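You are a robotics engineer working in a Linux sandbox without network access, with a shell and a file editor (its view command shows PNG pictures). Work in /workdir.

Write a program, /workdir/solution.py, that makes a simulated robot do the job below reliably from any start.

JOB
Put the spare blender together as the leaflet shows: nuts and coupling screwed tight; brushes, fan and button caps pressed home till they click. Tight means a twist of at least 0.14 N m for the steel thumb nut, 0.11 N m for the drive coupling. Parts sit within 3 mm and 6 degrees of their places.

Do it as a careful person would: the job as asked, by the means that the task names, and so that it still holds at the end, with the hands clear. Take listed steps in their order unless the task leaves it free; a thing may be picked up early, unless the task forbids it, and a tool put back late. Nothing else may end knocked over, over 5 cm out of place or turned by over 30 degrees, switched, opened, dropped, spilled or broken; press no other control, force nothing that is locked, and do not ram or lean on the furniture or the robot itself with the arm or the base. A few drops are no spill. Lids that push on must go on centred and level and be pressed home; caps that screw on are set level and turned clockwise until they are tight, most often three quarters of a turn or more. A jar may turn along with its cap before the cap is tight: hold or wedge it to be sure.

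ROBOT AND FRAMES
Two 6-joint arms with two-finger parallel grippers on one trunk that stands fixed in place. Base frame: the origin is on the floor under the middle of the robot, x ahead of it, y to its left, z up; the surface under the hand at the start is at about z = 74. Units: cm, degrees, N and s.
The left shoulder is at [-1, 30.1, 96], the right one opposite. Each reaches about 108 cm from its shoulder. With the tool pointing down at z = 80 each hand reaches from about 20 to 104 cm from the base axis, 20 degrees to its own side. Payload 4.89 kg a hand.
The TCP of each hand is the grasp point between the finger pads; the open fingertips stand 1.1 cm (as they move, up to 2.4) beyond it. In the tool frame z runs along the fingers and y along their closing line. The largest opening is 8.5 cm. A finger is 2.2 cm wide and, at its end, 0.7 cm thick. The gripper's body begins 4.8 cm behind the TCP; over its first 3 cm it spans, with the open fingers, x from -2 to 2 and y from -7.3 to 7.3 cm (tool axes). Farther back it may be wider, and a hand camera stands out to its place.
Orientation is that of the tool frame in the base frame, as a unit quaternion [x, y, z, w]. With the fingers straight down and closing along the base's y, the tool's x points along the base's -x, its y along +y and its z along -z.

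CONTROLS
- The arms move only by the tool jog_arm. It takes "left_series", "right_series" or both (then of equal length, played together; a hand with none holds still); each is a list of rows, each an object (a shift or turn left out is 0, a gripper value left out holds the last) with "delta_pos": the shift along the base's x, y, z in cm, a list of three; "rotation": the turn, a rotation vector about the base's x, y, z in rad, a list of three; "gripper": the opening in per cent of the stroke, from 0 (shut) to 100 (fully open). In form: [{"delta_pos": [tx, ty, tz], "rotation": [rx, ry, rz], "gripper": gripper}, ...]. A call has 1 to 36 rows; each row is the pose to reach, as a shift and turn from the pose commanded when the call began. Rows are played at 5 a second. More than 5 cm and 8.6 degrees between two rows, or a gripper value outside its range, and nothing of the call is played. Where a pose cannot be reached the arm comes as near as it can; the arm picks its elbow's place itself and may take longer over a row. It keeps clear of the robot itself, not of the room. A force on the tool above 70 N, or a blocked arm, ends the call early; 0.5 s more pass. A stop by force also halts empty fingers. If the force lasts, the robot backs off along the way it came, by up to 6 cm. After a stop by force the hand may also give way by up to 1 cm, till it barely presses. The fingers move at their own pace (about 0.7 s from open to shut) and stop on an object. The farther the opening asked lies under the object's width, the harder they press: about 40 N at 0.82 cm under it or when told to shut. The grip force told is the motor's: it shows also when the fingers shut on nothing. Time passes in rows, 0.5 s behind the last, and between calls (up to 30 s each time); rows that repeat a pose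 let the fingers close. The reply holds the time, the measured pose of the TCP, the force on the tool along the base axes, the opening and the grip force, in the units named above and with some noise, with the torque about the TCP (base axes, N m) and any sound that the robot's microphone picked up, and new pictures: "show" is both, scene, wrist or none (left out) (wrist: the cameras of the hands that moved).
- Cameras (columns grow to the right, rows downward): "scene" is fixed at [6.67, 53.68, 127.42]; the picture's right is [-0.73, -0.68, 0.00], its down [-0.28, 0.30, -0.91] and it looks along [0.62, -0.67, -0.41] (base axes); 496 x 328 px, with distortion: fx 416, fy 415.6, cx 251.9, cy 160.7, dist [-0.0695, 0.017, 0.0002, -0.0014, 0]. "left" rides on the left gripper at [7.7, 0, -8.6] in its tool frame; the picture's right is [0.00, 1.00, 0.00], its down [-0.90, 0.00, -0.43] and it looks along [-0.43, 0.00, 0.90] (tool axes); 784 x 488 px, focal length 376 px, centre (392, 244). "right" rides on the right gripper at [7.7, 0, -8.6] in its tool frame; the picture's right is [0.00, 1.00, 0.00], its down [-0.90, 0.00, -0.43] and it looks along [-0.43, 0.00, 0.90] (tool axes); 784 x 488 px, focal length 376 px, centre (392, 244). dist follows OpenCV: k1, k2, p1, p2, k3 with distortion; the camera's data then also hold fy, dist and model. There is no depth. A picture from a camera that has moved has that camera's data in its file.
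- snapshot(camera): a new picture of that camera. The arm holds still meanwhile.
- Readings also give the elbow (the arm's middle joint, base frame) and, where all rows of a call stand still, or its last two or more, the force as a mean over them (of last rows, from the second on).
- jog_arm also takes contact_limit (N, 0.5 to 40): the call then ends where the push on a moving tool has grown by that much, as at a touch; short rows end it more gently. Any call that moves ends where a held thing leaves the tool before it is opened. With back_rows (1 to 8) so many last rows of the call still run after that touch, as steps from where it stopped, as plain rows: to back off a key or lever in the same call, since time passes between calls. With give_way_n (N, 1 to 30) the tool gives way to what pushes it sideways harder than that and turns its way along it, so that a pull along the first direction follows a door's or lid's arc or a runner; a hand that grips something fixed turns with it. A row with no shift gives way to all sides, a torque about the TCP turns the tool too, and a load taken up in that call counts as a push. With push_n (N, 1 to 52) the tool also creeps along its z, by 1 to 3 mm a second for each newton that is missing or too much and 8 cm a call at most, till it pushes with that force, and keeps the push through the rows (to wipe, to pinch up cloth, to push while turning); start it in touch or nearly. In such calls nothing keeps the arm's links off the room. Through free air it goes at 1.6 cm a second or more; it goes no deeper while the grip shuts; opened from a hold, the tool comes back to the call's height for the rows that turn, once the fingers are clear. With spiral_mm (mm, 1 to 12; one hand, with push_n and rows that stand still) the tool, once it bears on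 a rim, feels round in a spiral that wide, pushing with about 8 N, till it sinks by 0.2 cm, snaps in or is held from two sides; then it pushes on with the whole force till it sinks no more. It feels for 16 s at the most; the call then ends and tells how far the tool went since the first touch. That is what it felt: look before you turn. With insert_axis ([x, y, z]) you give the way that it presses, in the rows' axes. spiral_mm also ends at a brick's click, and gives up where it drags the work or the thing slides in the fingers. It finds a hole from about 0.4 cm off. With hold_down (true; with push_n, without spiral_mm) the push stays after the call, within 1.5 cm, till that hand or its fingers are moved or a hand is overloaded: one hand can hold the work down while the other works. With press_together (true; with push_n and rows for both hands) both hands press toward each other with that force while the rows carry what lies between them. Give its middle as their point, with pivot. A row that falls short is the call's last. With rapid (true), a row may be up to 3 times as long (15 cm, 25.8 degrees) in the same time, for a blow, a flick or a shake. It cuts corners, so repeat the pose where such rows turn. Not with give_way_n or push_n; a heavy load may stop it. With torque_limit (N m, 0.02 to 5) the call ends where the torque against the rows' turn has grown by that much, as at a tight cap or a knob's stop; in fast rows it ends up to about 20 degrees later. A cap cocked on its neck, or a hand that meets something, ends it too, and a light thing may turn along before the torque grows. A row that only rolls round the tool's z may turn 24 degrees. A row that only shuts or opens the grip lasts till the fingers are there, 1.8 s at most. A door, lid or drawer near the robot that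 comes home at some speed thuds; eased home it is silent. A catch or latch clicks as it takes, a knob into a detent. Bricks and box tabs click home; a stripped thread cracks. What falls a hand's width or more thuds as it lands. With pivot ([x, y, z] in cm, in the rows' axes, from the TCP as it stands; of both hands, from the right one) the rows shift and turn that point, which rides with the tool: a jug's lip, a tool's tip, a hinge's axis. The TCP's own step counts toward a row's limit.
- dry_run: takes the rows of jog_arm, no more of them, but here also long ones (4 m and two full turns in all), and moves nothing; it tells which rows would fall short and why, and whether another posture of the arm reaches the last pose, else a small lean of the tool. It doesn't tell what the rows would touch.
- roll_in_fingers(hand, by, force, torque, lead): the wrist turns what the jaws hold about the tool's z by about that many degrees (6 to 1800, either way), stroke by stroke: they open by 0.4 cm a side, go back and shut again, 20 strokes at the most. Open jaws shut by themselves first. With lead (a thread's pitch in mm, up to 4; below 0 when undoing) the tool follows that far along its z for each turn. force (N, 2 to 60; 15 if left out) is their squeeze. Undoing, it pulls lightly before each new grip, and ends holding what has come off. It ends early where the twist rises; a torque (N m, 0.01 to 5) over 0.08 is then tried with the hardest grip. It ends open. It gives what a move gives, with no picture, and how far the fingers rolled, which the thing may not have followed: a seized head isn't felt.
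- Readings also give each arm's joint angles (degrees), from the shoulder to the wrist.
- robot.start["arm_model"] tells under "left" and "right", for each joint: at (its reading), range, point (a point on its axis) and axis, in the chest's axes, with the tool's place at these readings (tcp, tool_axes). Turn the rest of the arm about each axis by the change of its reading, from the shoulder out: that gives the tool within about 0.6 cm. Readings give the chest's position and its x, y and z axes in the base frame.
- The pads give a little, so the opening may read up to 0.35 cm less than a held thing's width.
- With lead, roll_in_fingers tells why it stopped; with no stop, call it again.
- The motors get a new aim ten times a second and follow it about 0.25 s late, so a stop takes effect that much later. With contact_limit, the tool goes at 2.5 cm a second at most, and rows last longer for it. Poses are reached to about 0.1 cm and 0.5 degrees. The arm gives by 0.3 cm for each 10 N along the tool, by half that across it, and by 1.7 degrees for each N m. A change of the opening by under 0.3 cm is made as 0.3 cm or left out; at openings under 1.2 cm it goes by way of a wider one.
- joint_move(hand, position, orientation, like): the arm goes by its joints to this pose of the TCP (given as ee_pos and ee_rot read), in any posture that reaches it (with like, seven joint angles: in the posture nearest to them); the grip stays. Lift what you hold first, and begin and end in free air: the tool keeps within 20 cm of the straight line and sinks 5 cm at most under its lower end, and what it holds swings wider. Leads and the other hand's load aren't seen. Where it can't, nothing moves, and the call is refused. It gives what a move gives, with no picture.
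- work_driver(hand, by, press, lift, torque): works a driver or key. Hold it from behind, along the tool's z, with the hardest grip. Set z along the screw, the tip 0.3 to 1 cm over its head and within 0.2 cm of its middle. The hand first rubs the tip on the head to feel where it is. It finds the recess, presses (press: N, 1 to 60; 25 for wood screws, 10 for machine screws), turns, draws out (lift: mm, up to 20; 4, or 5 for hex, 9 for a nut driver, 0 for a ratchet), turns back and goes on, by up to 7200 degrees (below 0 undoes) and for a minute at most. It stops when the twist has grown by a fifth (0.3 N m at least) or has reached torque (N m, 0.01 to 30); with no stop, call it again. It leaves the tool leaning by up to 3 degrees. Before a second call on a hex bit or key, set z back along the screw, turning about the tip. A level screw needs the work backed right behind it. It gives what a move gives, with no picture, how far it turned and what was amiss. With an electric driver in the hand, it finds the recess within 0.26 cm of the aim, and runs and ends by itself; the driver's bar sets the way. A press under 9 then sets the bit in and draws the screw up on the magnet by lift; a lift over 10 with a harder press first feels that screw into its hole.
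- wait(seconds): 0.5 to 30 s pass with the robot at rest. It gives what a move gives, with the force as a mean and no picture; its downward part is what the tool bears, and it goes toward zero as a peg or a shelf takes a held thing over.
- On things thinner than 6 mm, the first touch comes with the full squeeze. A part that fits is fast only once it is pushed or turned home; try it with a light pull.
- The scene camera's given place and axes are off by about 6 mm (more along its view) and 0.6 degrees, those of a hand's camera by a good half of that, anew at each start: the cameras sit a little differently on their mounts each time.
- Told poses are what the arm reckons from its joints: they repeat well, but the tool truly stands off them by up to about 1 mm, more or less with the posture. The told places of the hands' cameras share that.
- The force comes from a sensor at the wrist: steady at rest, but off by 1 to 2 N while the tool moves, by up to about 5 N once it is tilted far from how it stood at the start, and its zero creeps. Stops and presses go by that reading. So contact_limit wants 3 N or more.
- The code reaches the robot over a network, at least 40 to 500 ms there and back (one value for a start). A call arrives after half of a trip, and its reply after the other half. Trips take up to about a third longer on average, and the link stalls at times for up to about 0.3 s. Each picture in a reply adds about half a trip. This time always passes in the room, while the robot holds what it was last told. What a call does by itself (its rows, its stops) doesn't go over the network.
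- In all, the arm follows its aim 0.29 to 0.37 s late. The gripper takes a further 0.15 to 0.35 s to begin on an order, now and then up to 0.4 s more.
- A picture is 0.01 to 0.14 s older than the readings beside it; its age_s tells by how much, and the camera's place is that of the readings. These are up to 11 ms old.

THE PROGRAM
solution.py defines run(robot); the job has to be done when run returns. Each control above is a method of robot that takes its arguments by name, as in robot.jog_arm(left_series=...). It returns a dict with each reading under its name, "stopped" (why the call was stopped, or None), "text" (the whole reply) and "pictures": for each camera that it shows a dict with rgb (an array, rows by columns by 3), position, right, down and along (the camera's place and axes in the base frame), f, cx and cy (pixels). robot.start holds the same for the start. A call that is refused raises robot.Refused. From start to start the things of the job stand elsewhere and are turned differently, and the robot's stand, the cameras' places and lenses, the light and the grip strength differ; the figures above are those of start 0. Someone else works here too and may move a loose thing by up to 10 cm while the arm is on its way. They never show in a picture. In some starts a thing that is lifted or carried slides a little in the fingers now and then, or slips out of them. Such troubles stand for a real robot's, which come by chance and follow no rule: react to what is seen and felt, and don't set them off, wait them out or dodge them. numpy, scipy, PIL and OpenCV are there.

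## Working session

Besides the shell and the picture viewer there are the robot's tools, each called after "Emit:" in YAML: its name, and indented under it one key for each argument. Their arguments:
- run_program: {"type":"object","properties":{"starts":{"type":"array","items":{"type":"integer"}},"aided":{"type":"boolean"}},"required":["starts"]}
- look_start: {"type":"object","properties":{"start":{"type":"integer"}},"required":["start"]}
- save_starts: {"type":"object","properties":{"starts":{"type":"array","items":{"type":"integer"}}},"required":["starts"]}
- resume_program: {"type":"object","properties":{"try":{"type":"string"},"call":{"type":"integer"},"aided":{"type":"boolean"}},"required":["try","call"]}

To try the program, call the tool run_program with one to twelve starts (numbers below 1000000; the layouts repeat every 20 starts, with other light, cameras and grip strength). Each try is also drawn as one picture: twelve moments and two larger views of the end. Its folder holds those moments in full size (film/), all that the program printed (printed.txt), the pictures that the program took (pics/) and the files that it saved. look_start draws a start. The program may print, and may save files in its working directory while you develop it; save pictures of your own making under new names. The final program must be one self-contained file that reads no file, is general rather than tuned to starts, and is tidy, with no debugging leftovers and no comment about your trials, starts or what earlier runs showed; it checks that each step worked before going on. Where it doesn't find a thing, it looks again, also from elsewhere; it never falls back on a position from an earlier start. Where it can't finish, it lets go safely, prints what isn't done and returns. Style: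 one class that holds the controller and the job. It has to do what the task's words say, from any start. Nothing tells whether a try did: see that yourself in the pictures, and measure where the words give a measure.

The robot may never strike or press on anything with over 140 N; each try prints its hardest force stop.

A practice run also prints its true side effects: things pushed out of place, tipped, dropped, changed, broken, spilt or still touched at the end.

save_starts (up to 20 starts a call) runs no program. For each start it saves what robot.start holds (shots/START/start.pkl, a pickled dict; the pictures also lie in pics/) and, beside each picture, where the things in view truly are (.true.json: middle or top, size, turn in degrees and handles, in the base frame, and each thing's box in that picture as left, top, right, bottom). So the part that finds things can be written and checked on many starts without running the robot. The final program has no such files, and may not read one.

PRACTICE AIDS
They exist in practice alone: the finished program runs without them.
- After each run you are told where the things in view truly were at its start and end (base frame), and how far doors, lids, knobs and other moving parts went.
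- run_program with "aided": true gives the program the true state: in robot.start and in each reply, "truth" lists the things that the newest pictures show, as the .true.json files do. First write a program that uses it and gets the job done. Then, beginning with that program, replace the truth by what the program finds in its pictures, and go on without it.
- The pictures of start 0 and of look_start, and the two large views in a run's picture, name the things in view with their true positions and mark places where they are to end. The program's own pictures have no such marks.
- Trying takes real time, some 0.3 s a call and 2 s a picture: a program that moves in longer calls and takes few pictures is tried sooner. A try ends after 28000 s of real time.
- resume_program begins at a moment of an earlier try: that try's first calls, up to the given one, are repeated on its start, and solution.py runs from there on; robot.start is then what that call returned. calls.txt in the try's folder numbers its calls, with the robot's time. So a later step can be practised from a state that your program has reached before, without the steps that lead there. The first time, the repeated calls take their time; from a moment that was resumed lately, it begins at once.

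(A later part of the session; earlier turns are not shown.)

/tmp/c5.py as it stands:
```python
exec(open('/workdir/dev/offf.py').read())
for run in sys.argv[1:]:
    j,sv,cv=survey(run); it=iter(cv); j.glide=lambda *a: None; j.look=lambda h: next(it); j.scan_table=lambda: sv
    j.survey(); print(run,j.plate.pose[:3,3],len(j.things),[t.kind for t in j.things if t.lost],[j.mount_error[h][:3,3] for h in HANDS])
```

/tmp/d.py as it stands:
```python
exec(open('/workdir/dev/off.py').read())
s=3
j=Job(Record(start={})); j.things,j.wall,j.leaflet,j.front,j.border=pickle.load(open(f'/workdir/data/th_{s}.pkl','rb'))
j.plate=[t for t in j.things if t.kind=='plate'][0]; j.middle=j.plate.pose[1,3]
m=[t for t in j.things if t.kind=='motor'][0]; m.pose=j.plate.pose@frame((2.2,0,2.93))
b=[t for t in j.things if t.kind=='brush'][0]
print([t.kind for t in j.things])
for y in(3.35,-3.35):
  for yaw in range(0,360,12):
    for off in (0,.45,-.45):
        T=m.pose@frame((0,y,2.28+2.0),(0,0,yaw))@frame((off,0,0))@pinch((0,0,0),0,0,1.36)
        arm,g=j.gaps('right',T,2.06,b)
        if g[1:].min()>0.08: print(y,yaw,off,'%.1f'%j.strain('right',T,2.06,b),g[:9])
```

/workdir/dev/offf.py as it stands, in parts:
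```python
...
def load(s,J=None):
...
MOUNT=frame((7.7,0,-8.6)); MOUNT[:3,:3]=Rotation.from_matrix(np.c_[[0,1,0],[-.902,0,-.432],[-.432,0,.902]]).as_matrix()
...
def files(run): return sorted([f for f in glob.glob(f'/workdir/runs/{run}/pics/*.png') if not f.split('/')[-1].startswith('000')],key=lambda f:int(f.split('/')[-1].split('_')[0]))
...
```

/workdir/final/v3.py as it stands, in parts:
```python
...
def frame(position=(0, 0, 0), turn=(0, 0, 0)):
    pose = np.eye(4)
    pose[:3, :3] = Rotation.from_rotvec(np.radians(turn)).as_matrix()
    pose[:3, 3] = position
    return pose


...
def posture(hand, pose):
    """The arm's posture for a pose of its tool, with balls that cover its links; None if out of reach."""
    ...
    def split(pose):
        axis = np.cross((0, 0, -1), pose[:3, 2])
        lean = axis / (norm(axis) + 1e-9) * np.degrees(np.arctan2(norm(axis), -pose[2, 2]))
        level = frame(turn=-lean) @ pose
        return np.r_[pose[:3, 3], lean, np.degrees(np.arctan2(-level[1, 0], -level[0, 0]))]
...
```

Emit:
run_program:
  starts: [3,7,9,16,17]
  aided: true

```text
start 3: the program ran to its end; ended at 231 s after 116 calls; force stops 0; side effects: none; picture: runs/041_start3/film.png
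truly, at the start (base frame, cm): rubber mount middle [48.6, -17.6, 74.7], turned 161.0 degrees; rubber mount middle [72.6, -6.0, 74.7], turned -129.0 degrees; rubber mount middle [43.0, 7.6, 74.7], turned 161.0 degrees; rubber mount middle [69.7, -28.4, 74.7], turned 112.0 degrees; blender motor middle [80.6, -28.6, 79.2], turned -104.0 degrees; circuit board middle [77.2, -7.0, 77.0], turned -97.0 degrees; capacitor middle [49.5, 13.5, 75.6], turned 134.0 degrees; blender housing middle [75.5, 14.8, 78.6], turned -87.0 degrees; blender deck middle [78.8, -47.3, 75.1], turned -96.0 degrees; shaft seal middle [62.4, 10.9, 74.4], turned 72.0 degrees; carbon brush middle [75.6, 0.9, 74.7], turned 53.0 degrees; carbon brush middle [61.1, 6.0, 74.7], turned 96.0 degrees; cooling fan middle [79.8, -16.9, 74.7], turned -132.0 degrees; steel thumb nut middle [59.8, -34.9, 75.0], turned 37.0 degrees; steel thumb nut middle [57.9, -41.8, 75.0], turned 157.0 degrees; drive coupling middle [50.3, -36.1, 75.0], turned -105.0 degrees
truly, at the end (base frame, cm): rubber mount middle [48.6, -17.6, 74.7], turned 161.0 degrees; rubber mount middle [72.6, -6.0, 74.7], turned -129.0 degrees; rubber mount middle [43.0, 7.6, 74.7], turned 161.0 degrees; blender motor middle [80.6, -28.6, 79.2], turned -104.0 degrees; circuit board middle [77.2, -7.0, 77.0], turned -97.0 degrees; capacitor middle [49.5, 13.5, 75.6], turned 134.0 degrees; blender housing middle [64.0, -17.0, 80.2], turned 90.0 degrees; blender deck middle [78.8, -47.3, 75.1], turned -96.0 degrees; shaft seal middle [62.4, 10.9, 74.4], turned 72.0 degrees; carbon brush middle [75.6, 0.9, 74.7], turned 53.0 degrees; carbon brush middle [61.1, 6.0, 74.7], turned 96.0 degrees; cooling fan middle [79.8, -16.9, 74.7], turned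 -132.0 degrees; steel thumb nut middle [59.8, -34.9, 75.0], turned 37.0 degrees; steel thumb nut middle [57.9, -41.8, 75.0], turned 157.0 degrees; drive coupling middle [50.3, -36.1, 75.0], turned -105.0 degrees; green button cap middle [48.4, -10.7, 74.6], turned -49.0 degrees
recovered

start 7: the program ran to its end; ended at 224 s after 115 calls; force stops 0; side effects: none; picture: runs/041_start7/film.png
truly, at the start (base frame, cm): rubber mount middle [70.9, 5.1, 74.7], turned 152.0 degrees; rubber mount middle [58.7, 23.9, 74.7], turned -178.0 degrees; rubber mount middle [44.4, 7.4, 74.7], turned -26.0 degrees; rubber mount middle [69.9, -1.2, 74.7], turned 58.0 degrees; blender motor middle [79.5, -22.2, 79.1], turned -161.0 degrees; circuit board middle [80.3, -5.0, 77.0], turned -78.0 degrees; capacitor middle [62.9, 11.3, 75.6], turned 30.0 degrees; blender housing middle [76.1, 15.0, 78.6], turned -91.0 degrees; blender deck middle [76.9, -48.7, 75.1], turned -89.0 degrees; shaft seal middle [51.7, -6.8, 74.4], turned -152.0 degrees; carbon brush middle [58.4, 2.5, 74.7], turned 25.0 degrees; carbon brush middle [74.5, -6.6, 74.7], turned 52.0 degrees; cooling fan middle [47.9, -22.8, 74.7], turned 159.0 degrees; steel thumb nut middle [48.3, -32.7, 75.0], turned 60.0 degrees; steel thumb nut middle [59.0, -39.4, 75.0], turned 12.0 degrees; drive coupling middle [58.0, -53.3, 75.0], turned 49.0 degrees
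truly, at the end (base frame, cm): rubber mount middle [70.9, 5.1, 74.7], turned 152.0 degrees; rubber mount middle [58.7, 23.9, 74.7], turned -178.0 degrees; rubber mount middle [44.4, 7.4, 74.7], turned -26.0 degrees; rubber mount middle [69.9, -1.2, 74.7], turned 58.0 degrees; blender motor middle [79.5, -22.2, 79.1], turned -161.0 degrees; circuit board middle [80.3, -5.0, 77.0], turned -78.0 degrees; capacitor middle [62.9, 11.3, 75.6], turned 30.0 degrees; blender housing middle [64.0, -17.0, 80.2], turned 90.0 degrees; blender deck middle [76.9, -48.7, 75.1], turned -89.0 degrees; shaft seal middle [51.7, -6.8, 74.4], turned -152.0 degrees; carbon brush middle [58.4, 2.5, 74.7], turned 25.0 degrees; carbon brush middle [74.5, -6.6, 74.7], turned 52.0 degrees; cooling fan middle [47.9, -22.8, 74.7], turned 159.0 degrees; steel thumb nut middle [48.3, -32.7, 75.0], turned 60.0 degrees; steel thumb nut middle [59.0, -39.4, 75.0], turned 12.0 degrees; drive coupling middle [58.0, -53.3, 75.0], turned 49.0 degrees
recovered

start 9: the program ran to its end; ended at 256 s after 123 calls; force stops 0; side effects: none; picture: runs/041_start9/film.png
truly, at the start (base frame, cm): rubber mount middle [58.2, -25.3, 74.7], turned 138.0 degrees; rubber mount middle [78.2, -15.0, 74.7], turned 4.0 degrees; rubber mount middle [52.7, 0.7, 74.7], turned 60.0 degrees; rubber mount middle [59.1, 2.5, 74.7], turned -126.0 degrees; blender motor middle [89.1, -41.6, 79.1], turned -86.0 degrees; circuit board middle [90.8, -11.5, 77.0], turned -95.0 degrees; capacitor middle [57.3, -29.5, 75.6], turned 169.0 degrees; blender housing middle [81.6, 4.7, 78.6], turned -108.0 degrees; blender deck middle [88.4, -57.7, 75.1], turned -90.0 degrees; shaft seal middle [86.0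, -22.6, 74.4], turned 100.0 degrees; carbon brush middle [85.5, -15.5, 74.7], turned 151.0 degrees; carbon brush middle [82.8, -9.9, 74.7], turned 26.0 degrees; cooling fan middle [53.6, -18.9, 74.7], turned -73.0 degrees; steel thumb nut middle [81.5, -40.6, 75.0], turned -57.0 degrees; steel thumb nut middle [63.8, -38.4, 75.0], turned -174.0 degrees; drive coupling middle [68.7, -38.4, 75.0], turned 64.0 degrees
truly, at the end (base frame, cm): rubber mount middle [58.2, -25.3, 74.7], turned 138.0 degrees; rubber mount middle [78.2, -15.0, 74.7], turned 4.0 degrees; rubber mount middle [52.7, 0.7, 74.7], turned 60.0 degrees; rubber mount middle [59.1, 2.5, 74.7], turned -126.0 degrees; blender motor middle [89.1, -41.6, 79.1], turned -86.0 degrees; circuit board middle [90.8, -11.5, 77.0], turned -95.0 degrees; capacitor middle [57.3, -29.5, 75.6], turned 169.0 degrees; blender housing middle [74.0, -27.0, 80.2], turned 90.0 degrees; blender deck middle [88.4, -57.7, 75.1], turned -90.0 degrees; shaft seal middle [86.0, -22.6, 74.4], turned 100.0 degrees; carbon brush middle [85.5, -15.5, 74.7], turned 151.0 degrees; carbon brush middle [82.8, -9.9, 74.7], turned 26.0 degrees; cooling fan middle [53.6, -18.9, 74.7], turned -73.0 degrees; steel thumb nut middle [81.5, -40.6, 75.0], turned -57.0 degrees; steel thumb nut middle [63.8, -38.4, 75.0], turned -174.0 degrees; drive coupling middle [68.7, -38.4, 75.0], turned 64.0 degrees
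recovered

start 16: the program ran to its end; ended at 209 s after 108 calls; force stops 0; side effects: none; picture: runs/041_start16/film.png
truly, at the start (base frame, cm): rubber mount middle [75.3, -8.7, 74.7], turned -169.0 degrees; rubber mount middle [50.7, -12.0, 74.7], turned -1.0 degrees; rubber mount middle [77.8, 4.0, 74.7], turned 54.0 degrees; rubber mount middle [55.4, 0.5, 74.7], turned 59.0 degrees; blender motor middle [76.1, -35.4, 79.2], turned -49.0 degrees; circuit board middle [78.5, -16.9, 77.0], turned -92.0 degrees; capacitor middle [54.1, -5.2, 75.6], turned 106.0 degrees; blender housing middle [79.0, 15.3, 78.6], turned -86.0 degrees; blender deck middle [83.2, -50.6, 75.1], turned 90.0 degrees; shaft seal middle [56.3, 14.6, 74.4], turned -161.0 degrees; carbon brush middle [45.7, -15.1, 74.7], turned 144.0 degrees; carbon brush middle [79.6, -1.3, 74.7], turned 61.0 degrees; cooling fan middle [63.7, -41.0, 74.7], turned 3.0 degrees; steel thumb nut middle [50.7, -38.5, 75.0], turned -119.0 degrees; steel thumb nut middle [63.2, -27.6, 75.0], turned -175.0 degrees; drive coupling middle [50.6, -48.9, 75.0], turned -10.0 degrees
truly, at the end (base frame, cm): rubber mount middle [75.3, -8.7, 74.7], turned -169.0 degrees; rubber mount middle [50.7, -12.0, 74.7], turned -1.0 degrees; rubber mount middle [77.8, 4.0, 74.7], turned 54.0 degrees; rubber mount middle [55.4, 0.5, 74.7], turned 59.0 degrees; blender motor middle [45.0, -27.5, 79.2], turned 150.0 degrees; circuit board middle [78.5, -16.9, 77.0], turned -92.0 degrees; capacitor middle [54.1, -5.2, 75.6], turned 106.0 degrees; blender housing middle [79.0, 15.3, 78.6], turned -86.0 degrees; blender deck middle [83.2, -50.6, 75.1], turned 90.0 degrees; shaft seal middle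 [56.3, 14.6, 74.4], turned -161.0 degrees; carbon brush middle [45.7, -15.1, 74.7], turned 144.0 degrees; carbon brush middle [79.6, -1.3, 74.7], turned 61.0 degrees; cooling fan middle [63.7, -41.0, 74.7], turned 3.0 degrees; steel thumb nut middle [50.7, -38.5, 75.0], turned -119.0 degrees; steel thumb nut middle [63.2, -27.6, 75.0], turned -175.0 degrees; drive coupling middle [50.6, -48.9, 75.0], turned -10.0 degrees
motor held

start 17: the program ran to its end; ended at 221 s after 103 calls; force stops 0; side effects: none; picture: runs/041_start17/film.png
truly, at the start (base frame, cm): rubber mount middle [79.6, -5.5, 74.7], turned -4.0 degrees; rubber mount middle [69.7, 23.4, 74.7], turned 148.0 degrees; rubber mount middle [66.7, -2.2, 74.7], turned -37.0 degrees; rubber mount middle [58.0, -35.3, 74.7], turned 79.0 degrees; blender motor middle [89.7, -19.8, 79.1], turned 36.0 degrees; circuit board middle [82.4, 2.8, 77.0], turned -95.0 degrees; capacitor middle [63.3, 9.7, 75.6], turned 51.0 degrees; blender housing middle [98.2, 16.5, 78.6], turned 82.0 degrees; blender deck middle [84.9, -46.5, 75.1], turned -88.0 degrees; shaft seal middle [60.5, 19.2, 74.4], turned 172.0 degrees; carbon brush middle [92.0, -9.8, 74.7], turned 170.0 degrees; carbon brush middle [68.7, 3.2, 74.7], turned -64.0 degrees; cooling fan middle [80.4, -32.8, 74.7], turned -116.0 degrees; steel thumb nut middle [53.7, -18.0, 75.0], turned 72.0 degrees; steel thumb nut middle [69.9, -43.7, 75.0], turned -88.0 degrees; drive coupling middle [65.1, -45.3, 75.0], turned 89.0 degrees
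truly, at the end (base frame, cm): rubber mount middle [79.6, -5.5, 74.7], turned -4.0 degrees; rubber mount middle [69.7, 23.4, 74.7], turned 148.0 degrees; rubber mount middle [66.7, -2.2, 74.7], turned -37.0 degrees; rubber mount middle [58.0, -35.3, 74.7], turned 79.0 degrees; blender motor middle [54.7, -5.6, 79.2], turned 18.0 degrees; circuit board middle [82.4, 2.8, 77.0], turned -95.0 degrees; capacitor middle [63.3, 9.7, 75.6], turned 51.0 degrees; blender housing middle [98.2, 16.5, 78.6], turned 82.0 degrees; blender deck middle [84.9, -46.5, 75.1], turned -88.0 degrees; shaft seal middle [60.5, 19.2, 74.4], turned 172.0 degrees; carbon brush middle [92.0, -9.8, 74.7], turned 170.0 degrees; carbon brush middle [68.7, 3.2, 74.7], turned -64.0 degrees; cooling fan middle [80.4, -32.8, 74.7], turned -116.0 degrees; steel thumb nut middle [53.7, -18.0, 75.0], turned 72.0 degrees; steel thumb nut middle [69.9, -43.7, 75.0], turned -88.0 degrees; drive coupling middle [65.1, -45.3, 75.0], turned 89.0 degrees
motor held
```

```bash
cd /workdir; cp final/solution.py solution.py; cp final/solution.py final/v3.py; for s in 3 7 9 16 17; do echo "== $s"; grep -a "laid\|search\|TRUTH\|!!!!\|placed\|hold" runs/041_start$s/log.txt | cut -c1-130 | head -12; done; awk 'length>124{print FILENAME":"FNR": "length}' solution.py; python -m pyflakes solution.py 2>&1 | head; python /tmp/c5.py 038_start82 038_start86
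```

```text
== 3
laid [[-0.71 -0.71 -0.  ]
search housing False [79.27 19.11 82.45] [-0.72 -0.7  -0.  ]
   TRUTH [([76.0, 16.0, 82.3], 90, 134.0)]
hold [-0.13  0.01 -0.04] [-0.09 -0.16 -0.13] True
placed housing [ 64.01 -17.05  75.6 ] 0.00
   TRUTH [([64.0, -17.0, 80.2], 0, 90.0)]
== 7
laid [[  0.71   0.71  -0.  ]
search housing False [ 40.04 -15.98  82.28] [ 0.6  0.8 -0. ]
   TRUTH [([42.8, -12.3, 82.3], 90, -37.0)]
hold [-0.02  0.01  0.04] [ 0.16  0.14 -0.04] True
placed housing [ 63.96 -17.01  75.6 ] 0.00
   TRUTH [([64.0, -17.0, 80.2], 0, 90.0)]
== 9
laid [[ -0.71  -0.71  -0.  ]
search housing False [ 59.73 -45.54  82.36] [-0.69 -0.72 -0.  ]
   TRUTH [([56.6, -48.9, 82.3], 90, 136.0)]
hold [ 0.03 -0.04 -0.07] [-0.25 -0.12  0.09] True
placed housing [ 73.99 -27.06  75.6 ] 0.00
   TRUTH [([74.0, -27.0, 80.2], 0, 90.0)]
== 16
search motor False [ 65.27 -17.79  77.3 ] [ 0.48 -0.    0.88]
   TRUTH [([67.8, -17.9, 81.8], 29, 90.0)]
hold [-0.03 -0.01  0.03] [-0.87  0.28 -0.06] True
== 17
search motor False [ 77.23 -18.35  77.63] [0.05 0.48 0.88]
   TRUTH [([77.4, -15.8, 82.1], 29, 84.0)]
hold [0.03 0.03 0.1 ] [-0.54 -0.4  -0.42] True
python3.13: No module named pyflakes
038_start82 [ 58.91 -16.91  74.  ] 23 [] [array([ 0.17,  0.38, -0.1 ]), array([-0.03, -0.3 , -0.07])]
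038_start86 [ 59. -22.  74.] 23 [] [array([-0.56, -0.33,  0.33]), array([-0.11,  0.08,  0.19])]
```

Emit:
run_program:
  starts: [89,90,91,92,93,94,95,96]

```text
start 89: the program ran to its end; ended at 2195 s after 1012 calls; force stops 0; side effects: none; picture: runs/042_start89/film.png
truly, at the start (base frame, cm): rubber mount middle [58.2, -25.3, 74.7], turned 138.0 degrees; rubber mount middle [78.2, -15.0, 74.7], turned 4.0 degrees; rubber mount middle [52.7, 0.7, 74.7], turned 60.0 degrees; rubber mount middle [59.1, 2.5, 74.7], turned -126.0 degrees; blender motor middle [89.1, -41.6, 79.1], turned -86.0 degrees; circuit board middle [90.8, -11.5, 77.0], turned -95.0 degrees; capacitor middle [57.3, -29.5, 75.6], turned 169.0 degrees; blender housing middle [81.6, 4.7, 78.6], turned -108.0 degrees; blender deck middle [88.4, -57.7, 75.1], turned -90.0 degrees; shaft seal middle [86.0, -22.6, 74.4], turned 100.0 degrees; carbon brush middle [85.5, -15.5, 74.7], turned 151.0 degrees; carbon brush middle [82.8, -9.9, 74.7], turned 26.0 degrees; cooling fan middle [53.6, -18.9, 74.7], turned -73.0 degrees; steel thumb nut middle [81.5, -40.6, 75.0], turned -57.0 degrees; steel thumb nut middle [63.8, -38.4, 75.0], turned -174.0 degrees; drive coupling middle [68.7, -38.4, 75.0], turned 64.0 degrees
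truly, at the end (base frame, cm): rubber mount middle [79.0, -24.3, 76.3], turned 21.0 degrees; circuit board middle [67.9, -25.3, 78.5], turned -90.0 degrees; blender housing middle [74.1, -27.0, 80.2], turned -90.0 degrees; blender deck middle [74.1, -27.0, 85.9], turned -90.0 degrees; shaft seal middle [76.3, -27.0, 85.8], turned 163.0 degrees; carbon brush middle [76.2, -30.4, 80.7], turned -173.0 degrees; carbon brush middle [76.2, -23.7, 80.9], turned 28.0 degrees; steel thumb nut middle [71.4, -32.5, 86.4], turned 158.0 degrees; steel thumb nut middle [71.5, -21.5, 86.4], turned 47.0 degrees; drive coupling middle [76.2, -27.0, 87.3], turned 1.0 degrees; green button cap middle [68.3, -22.2, 86.1], turned -179.0 degrees; blue button cap middle [68.3, -25.4, 86.1], turned -62.0 degrees; yellow button cap middle [68.3, -28.6, 86.1], turned -13.0 degrees; red button cap middle [68.3, -31.8, 86.1], turned -94.0 degrees; oak stave middle [67.1, 35.2, 78.2], turned -90.0 degrees; oak stave middle [67.1, 30.7, 78.2], turned -90.0 degrees
Mishap with the mount: the right hand was stopped on its way.
Mishap with the fan: the fan is not where it was.
Mishap with the seal: the right hand was stopped on its way.
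Mishap with the seal: the seal has slid in the fingers.
Mishap with the red: the right hand was stopped on its way.
The blender is put together.

start 90: the program ran to its end; ended at 289 s after 186 calls; force stops 0; side effects: none; picture: runs/042_start90/film.png
truly, at the start (base frame, cm): rubber mount middle [53.5, -5.1, 74.7], turned 26.0 degrees; rubber mount middle [70.9, 0.0, 74.7], turned 125.0 degrees; rubber mount middle [53.2, 16.9, 74.7], turned -155.0 degrees; rubber mount middle [51.1, 10.4, 74.7], turned -179.0 degrees; blender motor middle [78.8, -32.1, 79.1], turned 145.0 degrees; circuit board middle [78.5, -16.7, 77.0], turned -83.0 degrees; capacitor middle [42.6, 0.2, 75.6], turned 91.0 degrees; blender housing middle [72.3, 16.2, 78.6], turned -91.0 degrees; blender deck middle [83.3, -47.8, 75.1], turned -94.0 degrees; shaft seal middle [60.1, 9.8, 74.4], turned 149.0 degrees; carbon brush middle [80.5, -7.4, 74.7], turned -141.0 degrees; carbon brush middle [51.1, -16.6, 74.7], turned -71.0 degrees; cooling fan middle [68.1, -32.6, 74.7], turned -159.0 degrees; steel thumb nut middle [41.0, -44.2, 75.0], turned -84.0 degrees; steel thumb nut middle [66.2, -42.3, 75.0], turned 83.0 degrees; drive coupling middle [54.7, -35.2, 75.0], turned 176.0 degrees
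truly, at the end (base frame, cm): rubber mount middle [63.5, -19.7, 76.3], turned 76.0 degrees; rubber mount middle [70.9, 0.0, 74.7], turned 125.0 degrees; rubber mount middle [52.2, -0.2, 74.7], turned -89.0 degrees; rubber mount middle [63.5, -14.3, 76.3], turned 84.0 degrees; blender motor middle [78.8, -32.1, 79.1], turned 145.0 degrees; circuit board middle [78.5, -16.7, 77.0], turned -83.0 degrees; capacitor middle [42.6, 0.2, 75.6], turned 91.0 degrees; blender housing middle [72.3, 16.2, 78.6], turned -91.0 degrees; blender deck middle [83.3, -47.8, 75.1], turned -94.0 degrees; shaft seal middle [60.1, 9.8, 74.4], turned 149.0 degrees; carbon brush middle [80.5, -7.4, 74.7], turned -141.0 degrees; carbon brush middle [51.1, -16.6, 74.7], turned -71.0 degrees; cooling fan middle [68.1, -32.6, 74.7], turned -159.0 degrees; steel thumb nut middle [41.0, -44.2, 75.0], turned -84.0 degrees; steel thumb nut middle [66.2, -42.3, 75.0], turned 83.0 degrees; drive coupling middle [54.7, -35.2, 75.0], turned 176.0 degrees
Mishap with the mount: the mount is not in the fingers.
Mishap with the mount: the left hand was stopped on its way.
Mishap with the mount: the right hand fell short.
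Mishap with the mount: the right hand fell short.
Mishap with the mount: the right hand fell short.
Mishap with the mount: the right hand fell short.
Mishap with the mount: the right hand fell short.
Mishap with the mount: the right hand fell short.
Mishap with the mount: the right hand fell short.
Mishap with the mount: the right hand fell short.
Not finished: the mount could not be put in. Still to be put in: mount, mount, motor, brush, brush, fan, capacitor, board, housing, deck, nut, nut, seal, coupling, green, blue, yellow, red.
While withdrawing: the right hand fell short.

start 91: the program ran to its end; ended at 1833 s after 809 calls; force stops 0; side effects: none; picture: runs/042_start91/film.png
truly, at the start (base frame, cm): rubber mount middle [41.9, -1.5, 74.7], turned 113.0 degrees; rubber mount middle [68.6, -0.9, 74.7], turned 92.0 degrees; rubber mount middle [43.7, 6.1, 74.7], turned -1.0 degrees; rubber mount middle [52.4, 18.1, 74.7], turned 149.0 degrees; blender motor middle [70.1, -36.8, 79.1], turned -100.0 degrees; circuit board middle [73.9, -14.4, 77.0], turned -83.0 degrees; capacitor middle [67.5, -6.2, 75.6], turned -73.0 degrees; blender housing middle [78.2, 10.8, 78.6], turned -2.0 degrees; blender deck middle [72.5, -51.0, 75.1], turned -90.0 degrees; shaft seal middle [57.9, 7.6, 74.4], turned -126.0 degrees; carbon brush middle [37.1, -7.9, 74.7], turned -51.0 degrees; carbon brush middle [53.0, -11.0, 74.7], turned -117.0 degrees; cooling fan middle [72.5, -27.3, 74.7], turned -78.0 degrees; steel thumb nut middle [47.0, -10.6, 75.0], turned 35.0 degrees; steel thumb nut middle [44.7, -17.7, 75.0], turned -152.0 degrees; drive coupling middle [46.4, -28.2, 75.0], turned -27.0 degrees
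truly, at the end (base frame, cm): blender housing middle [59.0, -22.0, 80.2], turned -90.0 degrees; blender deck middle [58.9, -22.0, 85.9], turned -90.0 degrees; shaft seal middle [61.2, -22.1, 85.8], turned -174.0 degrees; steel thumb nut middle [56.4, -27.5, 86.4], turned -43.0 degrees; steel thumb nut middle [56.4, -16.5, 86.4], turned -148.0 degrees; drive coupling middle [61.2, -22.0, 87.3], turned -63.0 degrees; green button cap middle [53.1, -17.3, 86.1], turned 154.0 degrees; blue button cap middle [53.1, -20.5, 86.1], turned 102.0 degrees; yellow button cap middle [53.2, -23.7, 86.1], turned -128.0 degrees; red button cap middle [53.1, -26.9, 86.2], turned 123.0 degrees; oak stave middle [52.1, 40.2, 78.2], turned -90.0 degrees; oak stave middle [52.1, 35.7, 78.2], turned -90.0 degrees; oak stave middle [56.9, 40.2, 78.2], turned -90.0 degrees; oak stave middle [52.1, 31.2, 78.2], turned -90.0 degrees; oak stave middle [56.9, 35.7, 78.2], turned -90.0 degrees; oak stave middle [56.9, 31.2, 78.2], turned -90.0 degrees
The blender is put together.

start 92: the program ran to its end; ended at 1820 s after 817 calls; force stops 0; side effects: none; picture: runs/042_start92/film.png
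truly, at the start (base frame, cm): rubber mount middle [55.9, 20.2, 74.7], turned 73.0 degrees; rubber mount middle [48.1, -15.0, 74.7], turned 38.0 degrees; rubber mount middle [74.9, -7.7, 74.7], turned 105.0 degrees; rubber mount middle [76.6, -2.3, 74.7], turned -155.0 degrees; blender motor middle [78.3, -31.2, 79.2], turned 118.0 degrees; circuit board middle [79.0, -9.4, 77.0], turned -88.0 degrees; capacitor middle [53.5, -2.7, 75.6], turned 131.0 degrees; blender housing middle [76.4, 10.0, 78.6], turned -102.0 degrees; blender deck middle [77.5, -46.0, 75.1], turned -90.0 degrees; shaft seal middle [50.0, 21.8, 74.4], turned 138.0 degrees; carbon brush middle [58.0, 12.5, 74.7], turned -16.0 degrees; carbon brush middle [63.1, 16.1, 74.7], turned -7.0 degrees; cooling fan middle [80.0, -18.8, 74.7], turned -88.0 degrees; steel thumb nut middle [40.3, -31.1, 75.0], turned 102.0 degrees; steel thumb nut middle [62.6, -51.6, 75.0], turned -27.0 degrees; drive coupling middle [56.5, -29.3, 75.0], turned -25.0 degrees
truly, at the end (base frame, cm): rubber mount middle [68.9, -19.7, 76.3], turned 113.0 degrees; circuit board middle [57.9, -15.4, 78.5], turned -90.0 degrees; blender housing middle [64.0, -17.0, 80.2], turned -90.0 degrees; blender deck middle [64.0, -17.0, 85.9], turned -90.0 degrees; shaft seal middle [66.3, -17.0, 85.8], turned 137.0 degrees; cooling fan middle [66.2, -17.0, 83.3], turned -77.0 degrees; steel thumb nut middle [61.4, -22.5, 86.4], turned 115.0 degrees; steel thumb nut middle [61.4, -11.5, 86.4], turned -16.0 degrees; drive coupling middle [66.2, -17.0, 87.3], turned 7.0 degrees; green button cap middle [58.2, -12.2, 86.1], turned 54.0 degrees; blue button cap middle [58.2, -15.4, 86.1], turned 63.0 degrees; yellow button cap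 middle [58.2, -18.6, 86.1], turned -180.0 degrees; red button cap middle [58.2, -21.8, 86.1], turned -73.0 degrees; oak stave middle [57.1, 45.3, 78.2], turned -90.0 degrees; oak stave middle [57.1, 40.8, 78.2], turned -90.0 degrees; oak stave middle [57.1, 36.3, 78.2], turned -90.0 degrees
The blender is put together.

start 93: the program ran to its end; ended at 884 s after 454 calls; force stops 0; side effects: none; picture: runs/042_start93/film.png
truly, at the start (base frame, cm): rubber mount middle [49.0, -7.9, 74.7], turned -134.0 degrees; rubber mount middle [63.3, -1.8, 74.7], turned 72.0 degrees; rubber mount middle [78.5, -7.1, 74.7], turned -37.0 degrees; rubber mount middle [76.7, -0.9, 74.7], turned -107.0 degrees; blender motor middle [84.0, -30.9, 79.2], turned 8.0 degrees; circuit board middle [83.8, -6.0, 77.0], turned -80.0 degrees; capacitor middle [71.8, 10.3, 75.6], turned 159.0 degrees; blender housing middle [85.2, 15.4, 78.6], turned -97.0 degrees; blender deck middle [79.0, -44.8, 75.1], turned -84.0 degrees; shaft seal middle [72.5, 19.0, 74.4], turned 66.0 degrees; carbon brush middle [54.0, -6.3, 74.7], turned 125.0 degrees; carbon brush middle [80.9, 1.5, 74.7], turned 135.0 degrees; cooling fan middle [83.2, -19.7, 74.7], turned -75.0 degrees; steel thumb nut middle [61.3, -29.0, 75.0], turned -129.0 degrees; steel thumb nut middle [61.0, -51.1, 75.0], turned -132.0 degrees; drive coupling middle [52.9, -30.0, 75.0], turned -95.0 degrees
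truly, at the end (base frame, cm): rubber mount middle [68.5, -19.7, 76.3], turned -109.0 degrees; rubber mount middle [73.9, -14.3, 76.3], turned 102.0 degrees; rubber mount middle [73.9, -19.7, 76.3], turned -66.0 degrees; rubber mount middle [68.5, -14.3, 76.3], turned 167.0 degrees; blender motor middle [71.2, -17.0, 82.1], turned 90.0 degrees; circuit board middle [84.3, -12.3, 74.4], turned 7.0 degrees; capacitor middle [63.3, -21.5, 77.2], turned 171.0 degrees; blender housing middle [85.2, 15.4, 78.6], turned -97.0 degrees; blender deck middle [79.0, -44.8, 75.1], turned -84.0 degrees; shaft seal middle [72.5, 19.0, 74.4], turned 66.0 degrees; carbon brush middle [71.2, -13.7, 80.8], turned 61.0 degrees; carbon brush middle [71.2, -20.4, 80.8], turned 177.0 degrees; cooling fan middle [71.2, -17.0, 83.3], turned -15.0 degrees; steel thumb nut middle [61.3, -29.0, 75.0], turned -129.0 degrees; steel thumb nut middle [61.0, -51.1, 75.0], turned -132.0 degrees; drive coupling middle [52.9, -30.0, 75.0], turned -95.0 degrees
Mishap with the mount: the mount is not in the fingers.
Mishap with the mount: the mount is not where it was.
Mishap with the board: the board has slid in the fingers.
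Mishap with the board: the right hand fell short.
Mishap with the board: the right hand fell short.
Mishap with the board: the holder is not where it was.
Mishap with the board: the holder is not where it was.
Mishap with the board: the right hand fell short.
Mishap with the board: the right hand fell short.
Mishap with the board: the right hand fell short.
Mishap with the board: the right hand fell short.
Mishap with the board: the right hand fell short.
Not finished: the board could not be put in. Still to be put in: board, housing, deck, nut, nut, seal, coupling, green, blue, yellow, red.
While withdrawing: the right hand fell short.

start 94: the program ran to its end; ended at 2201 s after 835 calls; force stops 0; side effects: none; picture: runs/042_start94/film.png
truly, at the start (base frame, cm): rubber mount middle [56.1, 11.3, 74.7], turned -105.0 degrees; rubber mount middle [34.2, -22.0, 74.7], turned 157.0 degrees; rubber mount middle [40.0, -13.2, 74.7], turned -12.0 degrees; rubber mount middle [59.9, 9.4, 74.7], turned 93.0 degrees; blender motor middle [50.8, -37.8, 79.1], turned 92.0 degrees; circuit board middle [76.3, -14.5, 77.0], turned -79.0 degrees; capacitor middle [73.4, 17.0, 75.6], turned 124.0 degrees; blender housing middle [71.8, 4.4, 78.6], turned 11.0 degrees; blender deck middle [70.5, -53.5, 75.1], turned 90.0 degrees; shaft seal middle [58.0, 4.7, 74.4], turned -77.0 degrees; carbon brush middle [45.9, -0.7, 74.7], turned 77.0 degrees; carbon brush middle [53.8, -6.7, 74.7], turned -53.0 degrees; cooling fan middle [61.0, -37.0, 74.7], turned -30.0 degrees; steel thumb nut middle [71.1, -17.2, 75.0], turned 92.0 degrees; steel thumb nut middle [55.8, -51.2, 75.0], turned 147.0 degrees; drive coupling middle [75.6, -33.1, 75.0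], turned 5.0 degrees
truly, at the end (base frame, cm): circuit board middle [52.8, -20.4, 78.5], turned -90.0 degrees; blender housing middle [59.0, -22.0, 80.2], turned -90.0 degrees; blender deck middle [59.0, -22.0, 85.9], turned -90.0 degrees; shaft seal middle [61.1, -22.0, 85.8], turned 163.0 degrees; steel thumb nut middle [56.3, -27.5, 86.4], turned -33.0 degrees; steel thumb nut middle [56.3, -16.5, 86.4], turned 124.0 degrees; drive coupling middle [61.1, -22.0, 87.3], turned -78.0 degrees; green button cap middle [53.2, -17.2, 86.1], turned -142.0 degrees; blue button cap middle [53.2, -20.4, 86.1], turned -114.0 degrees; yellow button cap middle [53.2, -23.6, 86.1], turned 75.0 degrees; red button cap middle [53.2, -26.8, 86.1], turned -111.0 degrees; oak stave middle [52.1, 31.2, 78.2], turned -90.0 degrees; oak stave middle [56.9, 31.2, 78.2], turned -90.0 degrees; oak stave middle [52.1, 26.7, 78.2], turned -90.0 degrees; stave block middle [54.5, 33.5, 74.9], turned -90.0 degrees; oak stave middle [56.9, 26.7, 78.2], turned -90.0 degrees
The blender is put together.

start 95: the program ran to its end; ended at 2146 s after 953 calls; force stops 0; side effects: none; picture: runs/042_start95/film.png
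truly, at the start (base frame, cm): rubber mount middle [64.4, 12.0, 74.7], turned -100.0 degrees; rubber mount middle [60.4, 12.3, 74.7], turned -76.0 degrees; rubber mount middle [51.5, -13.4, 74.7], turned -3.0 degrees; rubber mount middle [47.2, 14.7, 74.7], turned 10.0 degrees; blender motor middle [55.6, -31.1, 79.2], turned -122.0 degrees; circuit board middle [82.7, -10.0, 77.0], turned -80.0 degrees; capacitor middle [75.3, -7.7, 75.6], turned 33.0 degrees; blender housing middle [76.9, 16.4, 78.6], turned -82.0 degrees; blender deck middle [76.2, -48.8, 75.1], turned 8.0 degrees; shaft seal middle [51.9, -0.5, 74.4], turned -58.0 degrees; carbon brush middle [43.0, 9.8, 74.7], turned -50.0 degrees; carbon brush middle [63.4, -30.9, 74.7], turned -100.0 degrees; cooling fan middle [71.2, -33.3, 74.7], turned -49.0 degrees; steel thumb nut middle [82.7, -35.2, 75.0], turned 153.0 degrees; steel thumb nut middle [79.6, -29.1, 75.0], turned -70.0 degrees; drive coupling middle [78.3, -22.9, 75.0], turned -23.0 degrees
truly, at the end (base frame, cm): circuit board middle [57.8, -15.4, 78.5], turned -90.0 degrees; blender housing middle [64.0, -17.0, 80.2], turned -90.0 degrees; blender deck middle [64.0, -17.1, 85.9], turned -91.0 degrees; steel thumb nut middle [61.4, -11.5, 86.4], turned 85.0 degrees; steel thumb nut middle [61.3, -22.5, 86.4], turned 163.0 degrees; drive coupling middle [66.1, -17.0, 87.3], turned -97.0 degrees; green button cap middle [58.3, -12.2, 86.1], turned 45.0 degrees; blue button cap middle [58.2, -15.4, 86.1], turned 156.0 degrees; yellow button cap middle [58.2, -18.6, 86.1], turned 57.0 degrees; red button cap middle [58.2, -21.8, 86.1], turned -94.0 degrees; oak stave middle [57.1, 45.3, 78.2], turned -90.0 degrees; oak stave middle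 [57.1, 40.8, 78.2], turned -90.0 degrees; oak stave middle [57.1, 36.3, 78.2], turned -90.0 degrees; oak stave middle [61.9, 45.3, 78.2], turned -90.0 degrees; oak stave middle [57.1, 31.8, 78.2], turned -90.0 degrees; oak stave middle [61.9, 40.8, 78.2], turned -90.0 degrees
Mishap with the deck: the right hand was stopped on its way.
Mishap with the nut: the nut is not in the fingers.
Mishap with the nut: the nut is not where it was.
Mishap with the red: the right hand was stopped on its way.
The blender is put together.

start 96: the program ran to its end; ended at 2184 s after 880 calls; force stops 0; side effects: none; picture: runs/042_start96/film.png
truly, at the start (base frame, cm): rubber mount middle [75.3, -8.7, 74.7], turned -169.0 degrees; rubber mount middle [50.7, -12.0, 74.7], turned -1.0 degrees; rubber mount middle [77.8, 4.0, 74.7], turned 54.0 degrees; rubber mount middle [55.4, 0.5, 74.7], turned 59.0 degrees; blender motor middle [76.1, -35.4, 79.2], turned -49.0 degrees; circuit board middle [78.5, -16.9, 77.0], turned -92.0 degrees; capacitor middle [54.1, -5.2, 75.6], turned 106.0 degrees; blender housing middle [79.0, 15.3, 78.6], turned -86.0 degrees; blender deck middle [83.2, -50.6, 75.1], turned 90.0 degrees; shaft seal middle [56.3, 14.6, 74.4], turned -161.0 degrees; carbon brush middle [45.7, -15.1, 74.7], turned 144.0 degrees; carbon brush middle [79.6, -1.3, 74.7], turned 61.0 degrees; cooling fan middle [63.7, -41.0, 74.7], turned 3.0 degrees; steel thumb nut middle [50.7, -38.5, 75.0], turned -119.0 degrees; steel thumb nut middle [63.2, -27.6, 75.0], turned -175.0 degrees; drive coupling middle [50.6, -48.9, 75.0], turned -10.0 degrees
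truly, at the end (base frame, cm): rubber mount middle [68.9, -14.3, 76.3], turned -42.0 degrees; circuit board middle [57.9, -15.4, 78.5], turned -90.0 degrees; blender housing middle [64.0, -17.1, 80.2], turned -90.0 degrees; blender deck middle [64.1, -17.1, 85.9], turned -90.0 degrees; shaft seal middle [66.2, -17.0, 85.8], turned 161.0 degrees; carbon brush middle [66.3, -20.4, 80.7], turned -162.0 degrees; steel thumb nut middle [61.4, -22.5, 86.4], turned -84.0 degrees; steel thumb nut middle [61.4, -11.5, 86.4], turned 0.0 degrees; green button cap middle [58.3, -12.3, 86.1], turned 110.0 degrees; blue button cap middle [58.3, -15.5, 86.1], turned 139.0 degrees; yellow button cap middle [58.3, -18.7, 86.1], turned 83.0 degrees; red button cap middle [58.2, -21.9, 86.1], turned 163.0 degrees; oak stave middle [57.1, 36.3, 78.2], turned -90.0 degrees; oak stave middle [57.1, 31.8, 78.2], turned -90.0 degrees; oak stave middle [61.9, 40.8, 78.2], turned -90.0 degrees; oak stave middle [61.9, 36.3, 78.2], turned -90.0 degrees
Mishap with the deck: the deck is not in the fingers.
The blender is put together.
```

```bash
cd /workdir; tail -32 runs/042_start90/calls.txt | tr '\n' ';'; echo; cat > /tmp/b1.py <<'E'
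exec(open('/workdir/dev/offf.py').read())
for run,n in (('042_start90',18),('042_start93',26)):
    fs=files(run); print(run,len(fs))
    for i,f in list(enumerate(fs))[-n:]:
        p=json.load(open(f[:-3]+'json'))
        cam=frame(p['position']); cam[:3,:3]=Rotation.from_matrix(np.c_[p['right'],p['down'],p['along']]).as_matrix(); t=cam@inverse(MOUNT)
        a=posture('left' if 'left' in f.split('/')[-1] else 'right',t)
        print(i,f.split('/')[-1],t[:3,3],t[:3,2],a and '%.0f %.0f %.0f'%(a.bend,a.roll,a.skew))
E
python /tmp/b1.py
```

```text
155 244.2 s jog_arm;156 244.3 s snapshot;157 246.2 s jog_arm;158 249.8 s jog_arm;159 251.5 s jog_arm;160 253.1 s jog_arm;161 257.2 s jog_arm;162 257.3 s snapshot;163 258.9 s jog_arm;164 260.7 s jog_arm;165 260.8 s snapshot;166 262.4 s jog_arm;167 264.1 s jog_arm;168 264.2 s snapshot;169 265.8 s jog_arm;170 267.6 s jog_arm;171 267.7 s snapshot;172 269.4 s jog_arm;173 271.1 s jog_arm;174 271.2 s snapshot;175 272.9 s jog_arm;176 274.6 s jog_arm;177 274.7 s snapshot;178 276.3 s jog_arm;179 278.0 s jog_arm;180 278.1 s snapshot;181 279.8 s jog_arm;182 281.5 s jog_arm;183 281.6 s snapshot;184 283.2 s jog_arm;185 284.2 s jog_arm;186 289.3 s jog_arm;
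042_start90 51
33 130_right.png [ 63.45 -14.22  84.09] [ 0. -0. -1.] 98 61 -0
34 132_right.png [ 69.37 -14.44  87.12] [ 0. -0. -1.] 86 60 -0
35 135_right.png [53.2  16.93 84.81] [-0.01 -0.01 -1.  ] 73 -77 -0
36 137_right.png [53.12 16.92 81.78] [-0.   -0.01 -1.  ] 74 -7 -0
37 155_right.png [53.28 16.9  76.77] [-0.  0. -1.] 76 -7 0
38 161_right.png [53.31 16.9  84.82] [-0.  0. -1.] 73 -77 0
39 163_right.png [53.25 16.95 81.81] [-0.01 -0.   -1.  ] 74 -7 0
40 167_left.png [50.77 17.82 84.54] [ 0.31 -0.64 -0.71] 142 115 42
41 170_left.png [53.71 17.4  81.6 ] [-0.49 -0.51 -0.71] 101 35 30
42 186_left.png [53.83 17.49 76.54] [-0.47 -0.53 -0.71] 103 37 31
43 193_right.png [43.28 -8.77 97.  ] [-0. -0. -1.] 112 26 -0
44 196_right.png [43.36 -8.82 97.05] [-0.01 -0.   -1.  ] 112 26 -0
45 199_right.png [43.34 -8.78 96.94] [-0. -0. -1.] 112 26 0
46 203_right.png [43.27 -8.77 97.01] [-0. -0. -1.] 112 26 -0
47 206_right.png [43.37 -8.82 97.01] [-0. -0. -1.] 112 26 -0
48 209_right.png [43.32 -8.74 96.97] [ 0.   -0.01 -1.  ] 112 26 -0
49 212_right.png [43.33 -8.85 97.  ] [-0.  0. -1.] 112 26 0
50 216_right.png [43.37 -8.73 96.95] [-0.   -0.01 -1.  ] 112 26 -0
042_start93 109
83 378_right.png [ 83.04 -19.85  84.15] [ 0.   -0.01 -1.  ] 62 -87 -0
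84 380_right.png [ 83.03 -19.84  81.09] [-0. -0. -1.] 63 -18 -0
85 392_right.png [ 83.07 -19.91  76.14] [-0. -0. -1.] 64 -17 -0
86 396_right.png [ 71.02 -17.15  99.44] [-0.  0. -1.] 76 -143 0
87 398_right.png [ 71.1  -17.17  96.51] [ 0. -0. -1.] 78 -74 -0
88 421_right.png [ 71.07 -17.13  90.96] [-0. -0. -1.] 82 -74 -0
89 423_right.png [ 71.09 -17.14  94.01] [ 0. -0. -1.] 80 -143 -0
90 425_right.png [71.7  10.13 86.1 ] [ 0. -0. -1.] 49 -41 -0
91 427_right.png [71.8  10.11 83.16] [-0. -0. -1.] 51 29 -0
92 443_right.png [71.75 10.16 78.1 ] [-0. -0. -1.] 53 29 -0
93 446_right.png [ 63.15 -21.68  83.88] [ 0.  0. -1.] 104 -5 0
94 459_right.png [ 63.13 -21.61  84.63] [ 0.   -0.01 -1.  ] 103 -5 -0
95 461_right.png [ 63.19 -21.56  87.64] [-0. -0. -1.] 101 40 -0
96 464_right.png [84.44 -6.4  88.22] [ 0.02  0.07 -1.  ] 45 -158 4
97 466_right.png [84.13 -6.03 85.25] [ 0.08  0.01 -1.  ] 49 -87 -0
98 471_right.png [83.96 -6.   80.38] [ 0.07 -0.01 -1.  ] 51 -83 -1
99 474_right.png [ 63.38 -15.51  85.96] [-0. -0. -1.] 98 -77 -0
100 476_right.png [84.32 -6.19 86.24] [ 0. -0. -1.] 42 -153 -0
101 478_right.png [84.3  -5.96 83.23] [ 0. -0. -1.] 43 -83 -0
102 482_right.png [84.15 -6.18 84.92] [ 0.01 -0.01 -1.  ] 43 -154 -1
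103 484_right.png [84.01 -6.01 81.79] [-0.   -0.01 -1.  ] 44 -83 -0
104 487_right.png [84.19 -6.32 83.71] [ 0.   -0.01 -1.  ] 44 -154 -0
105 489_right.png [84.01 -5.89 81.35] [ 0.   -0.01 -1.  ] 45 -83 -0
106 491_right.png [84.1  -6.48 81.27] [ 0.03  0.05 -1.  ] 50 -155 3
107 495_right.png [84.29 -6.53 81.96] [ 0.03  0.06 -1.  ] 49 -155 3
108 498_right.png [84.25 -6.44 81.28] [ 0.04  0.04 -1.  ] 50 -154 2
```

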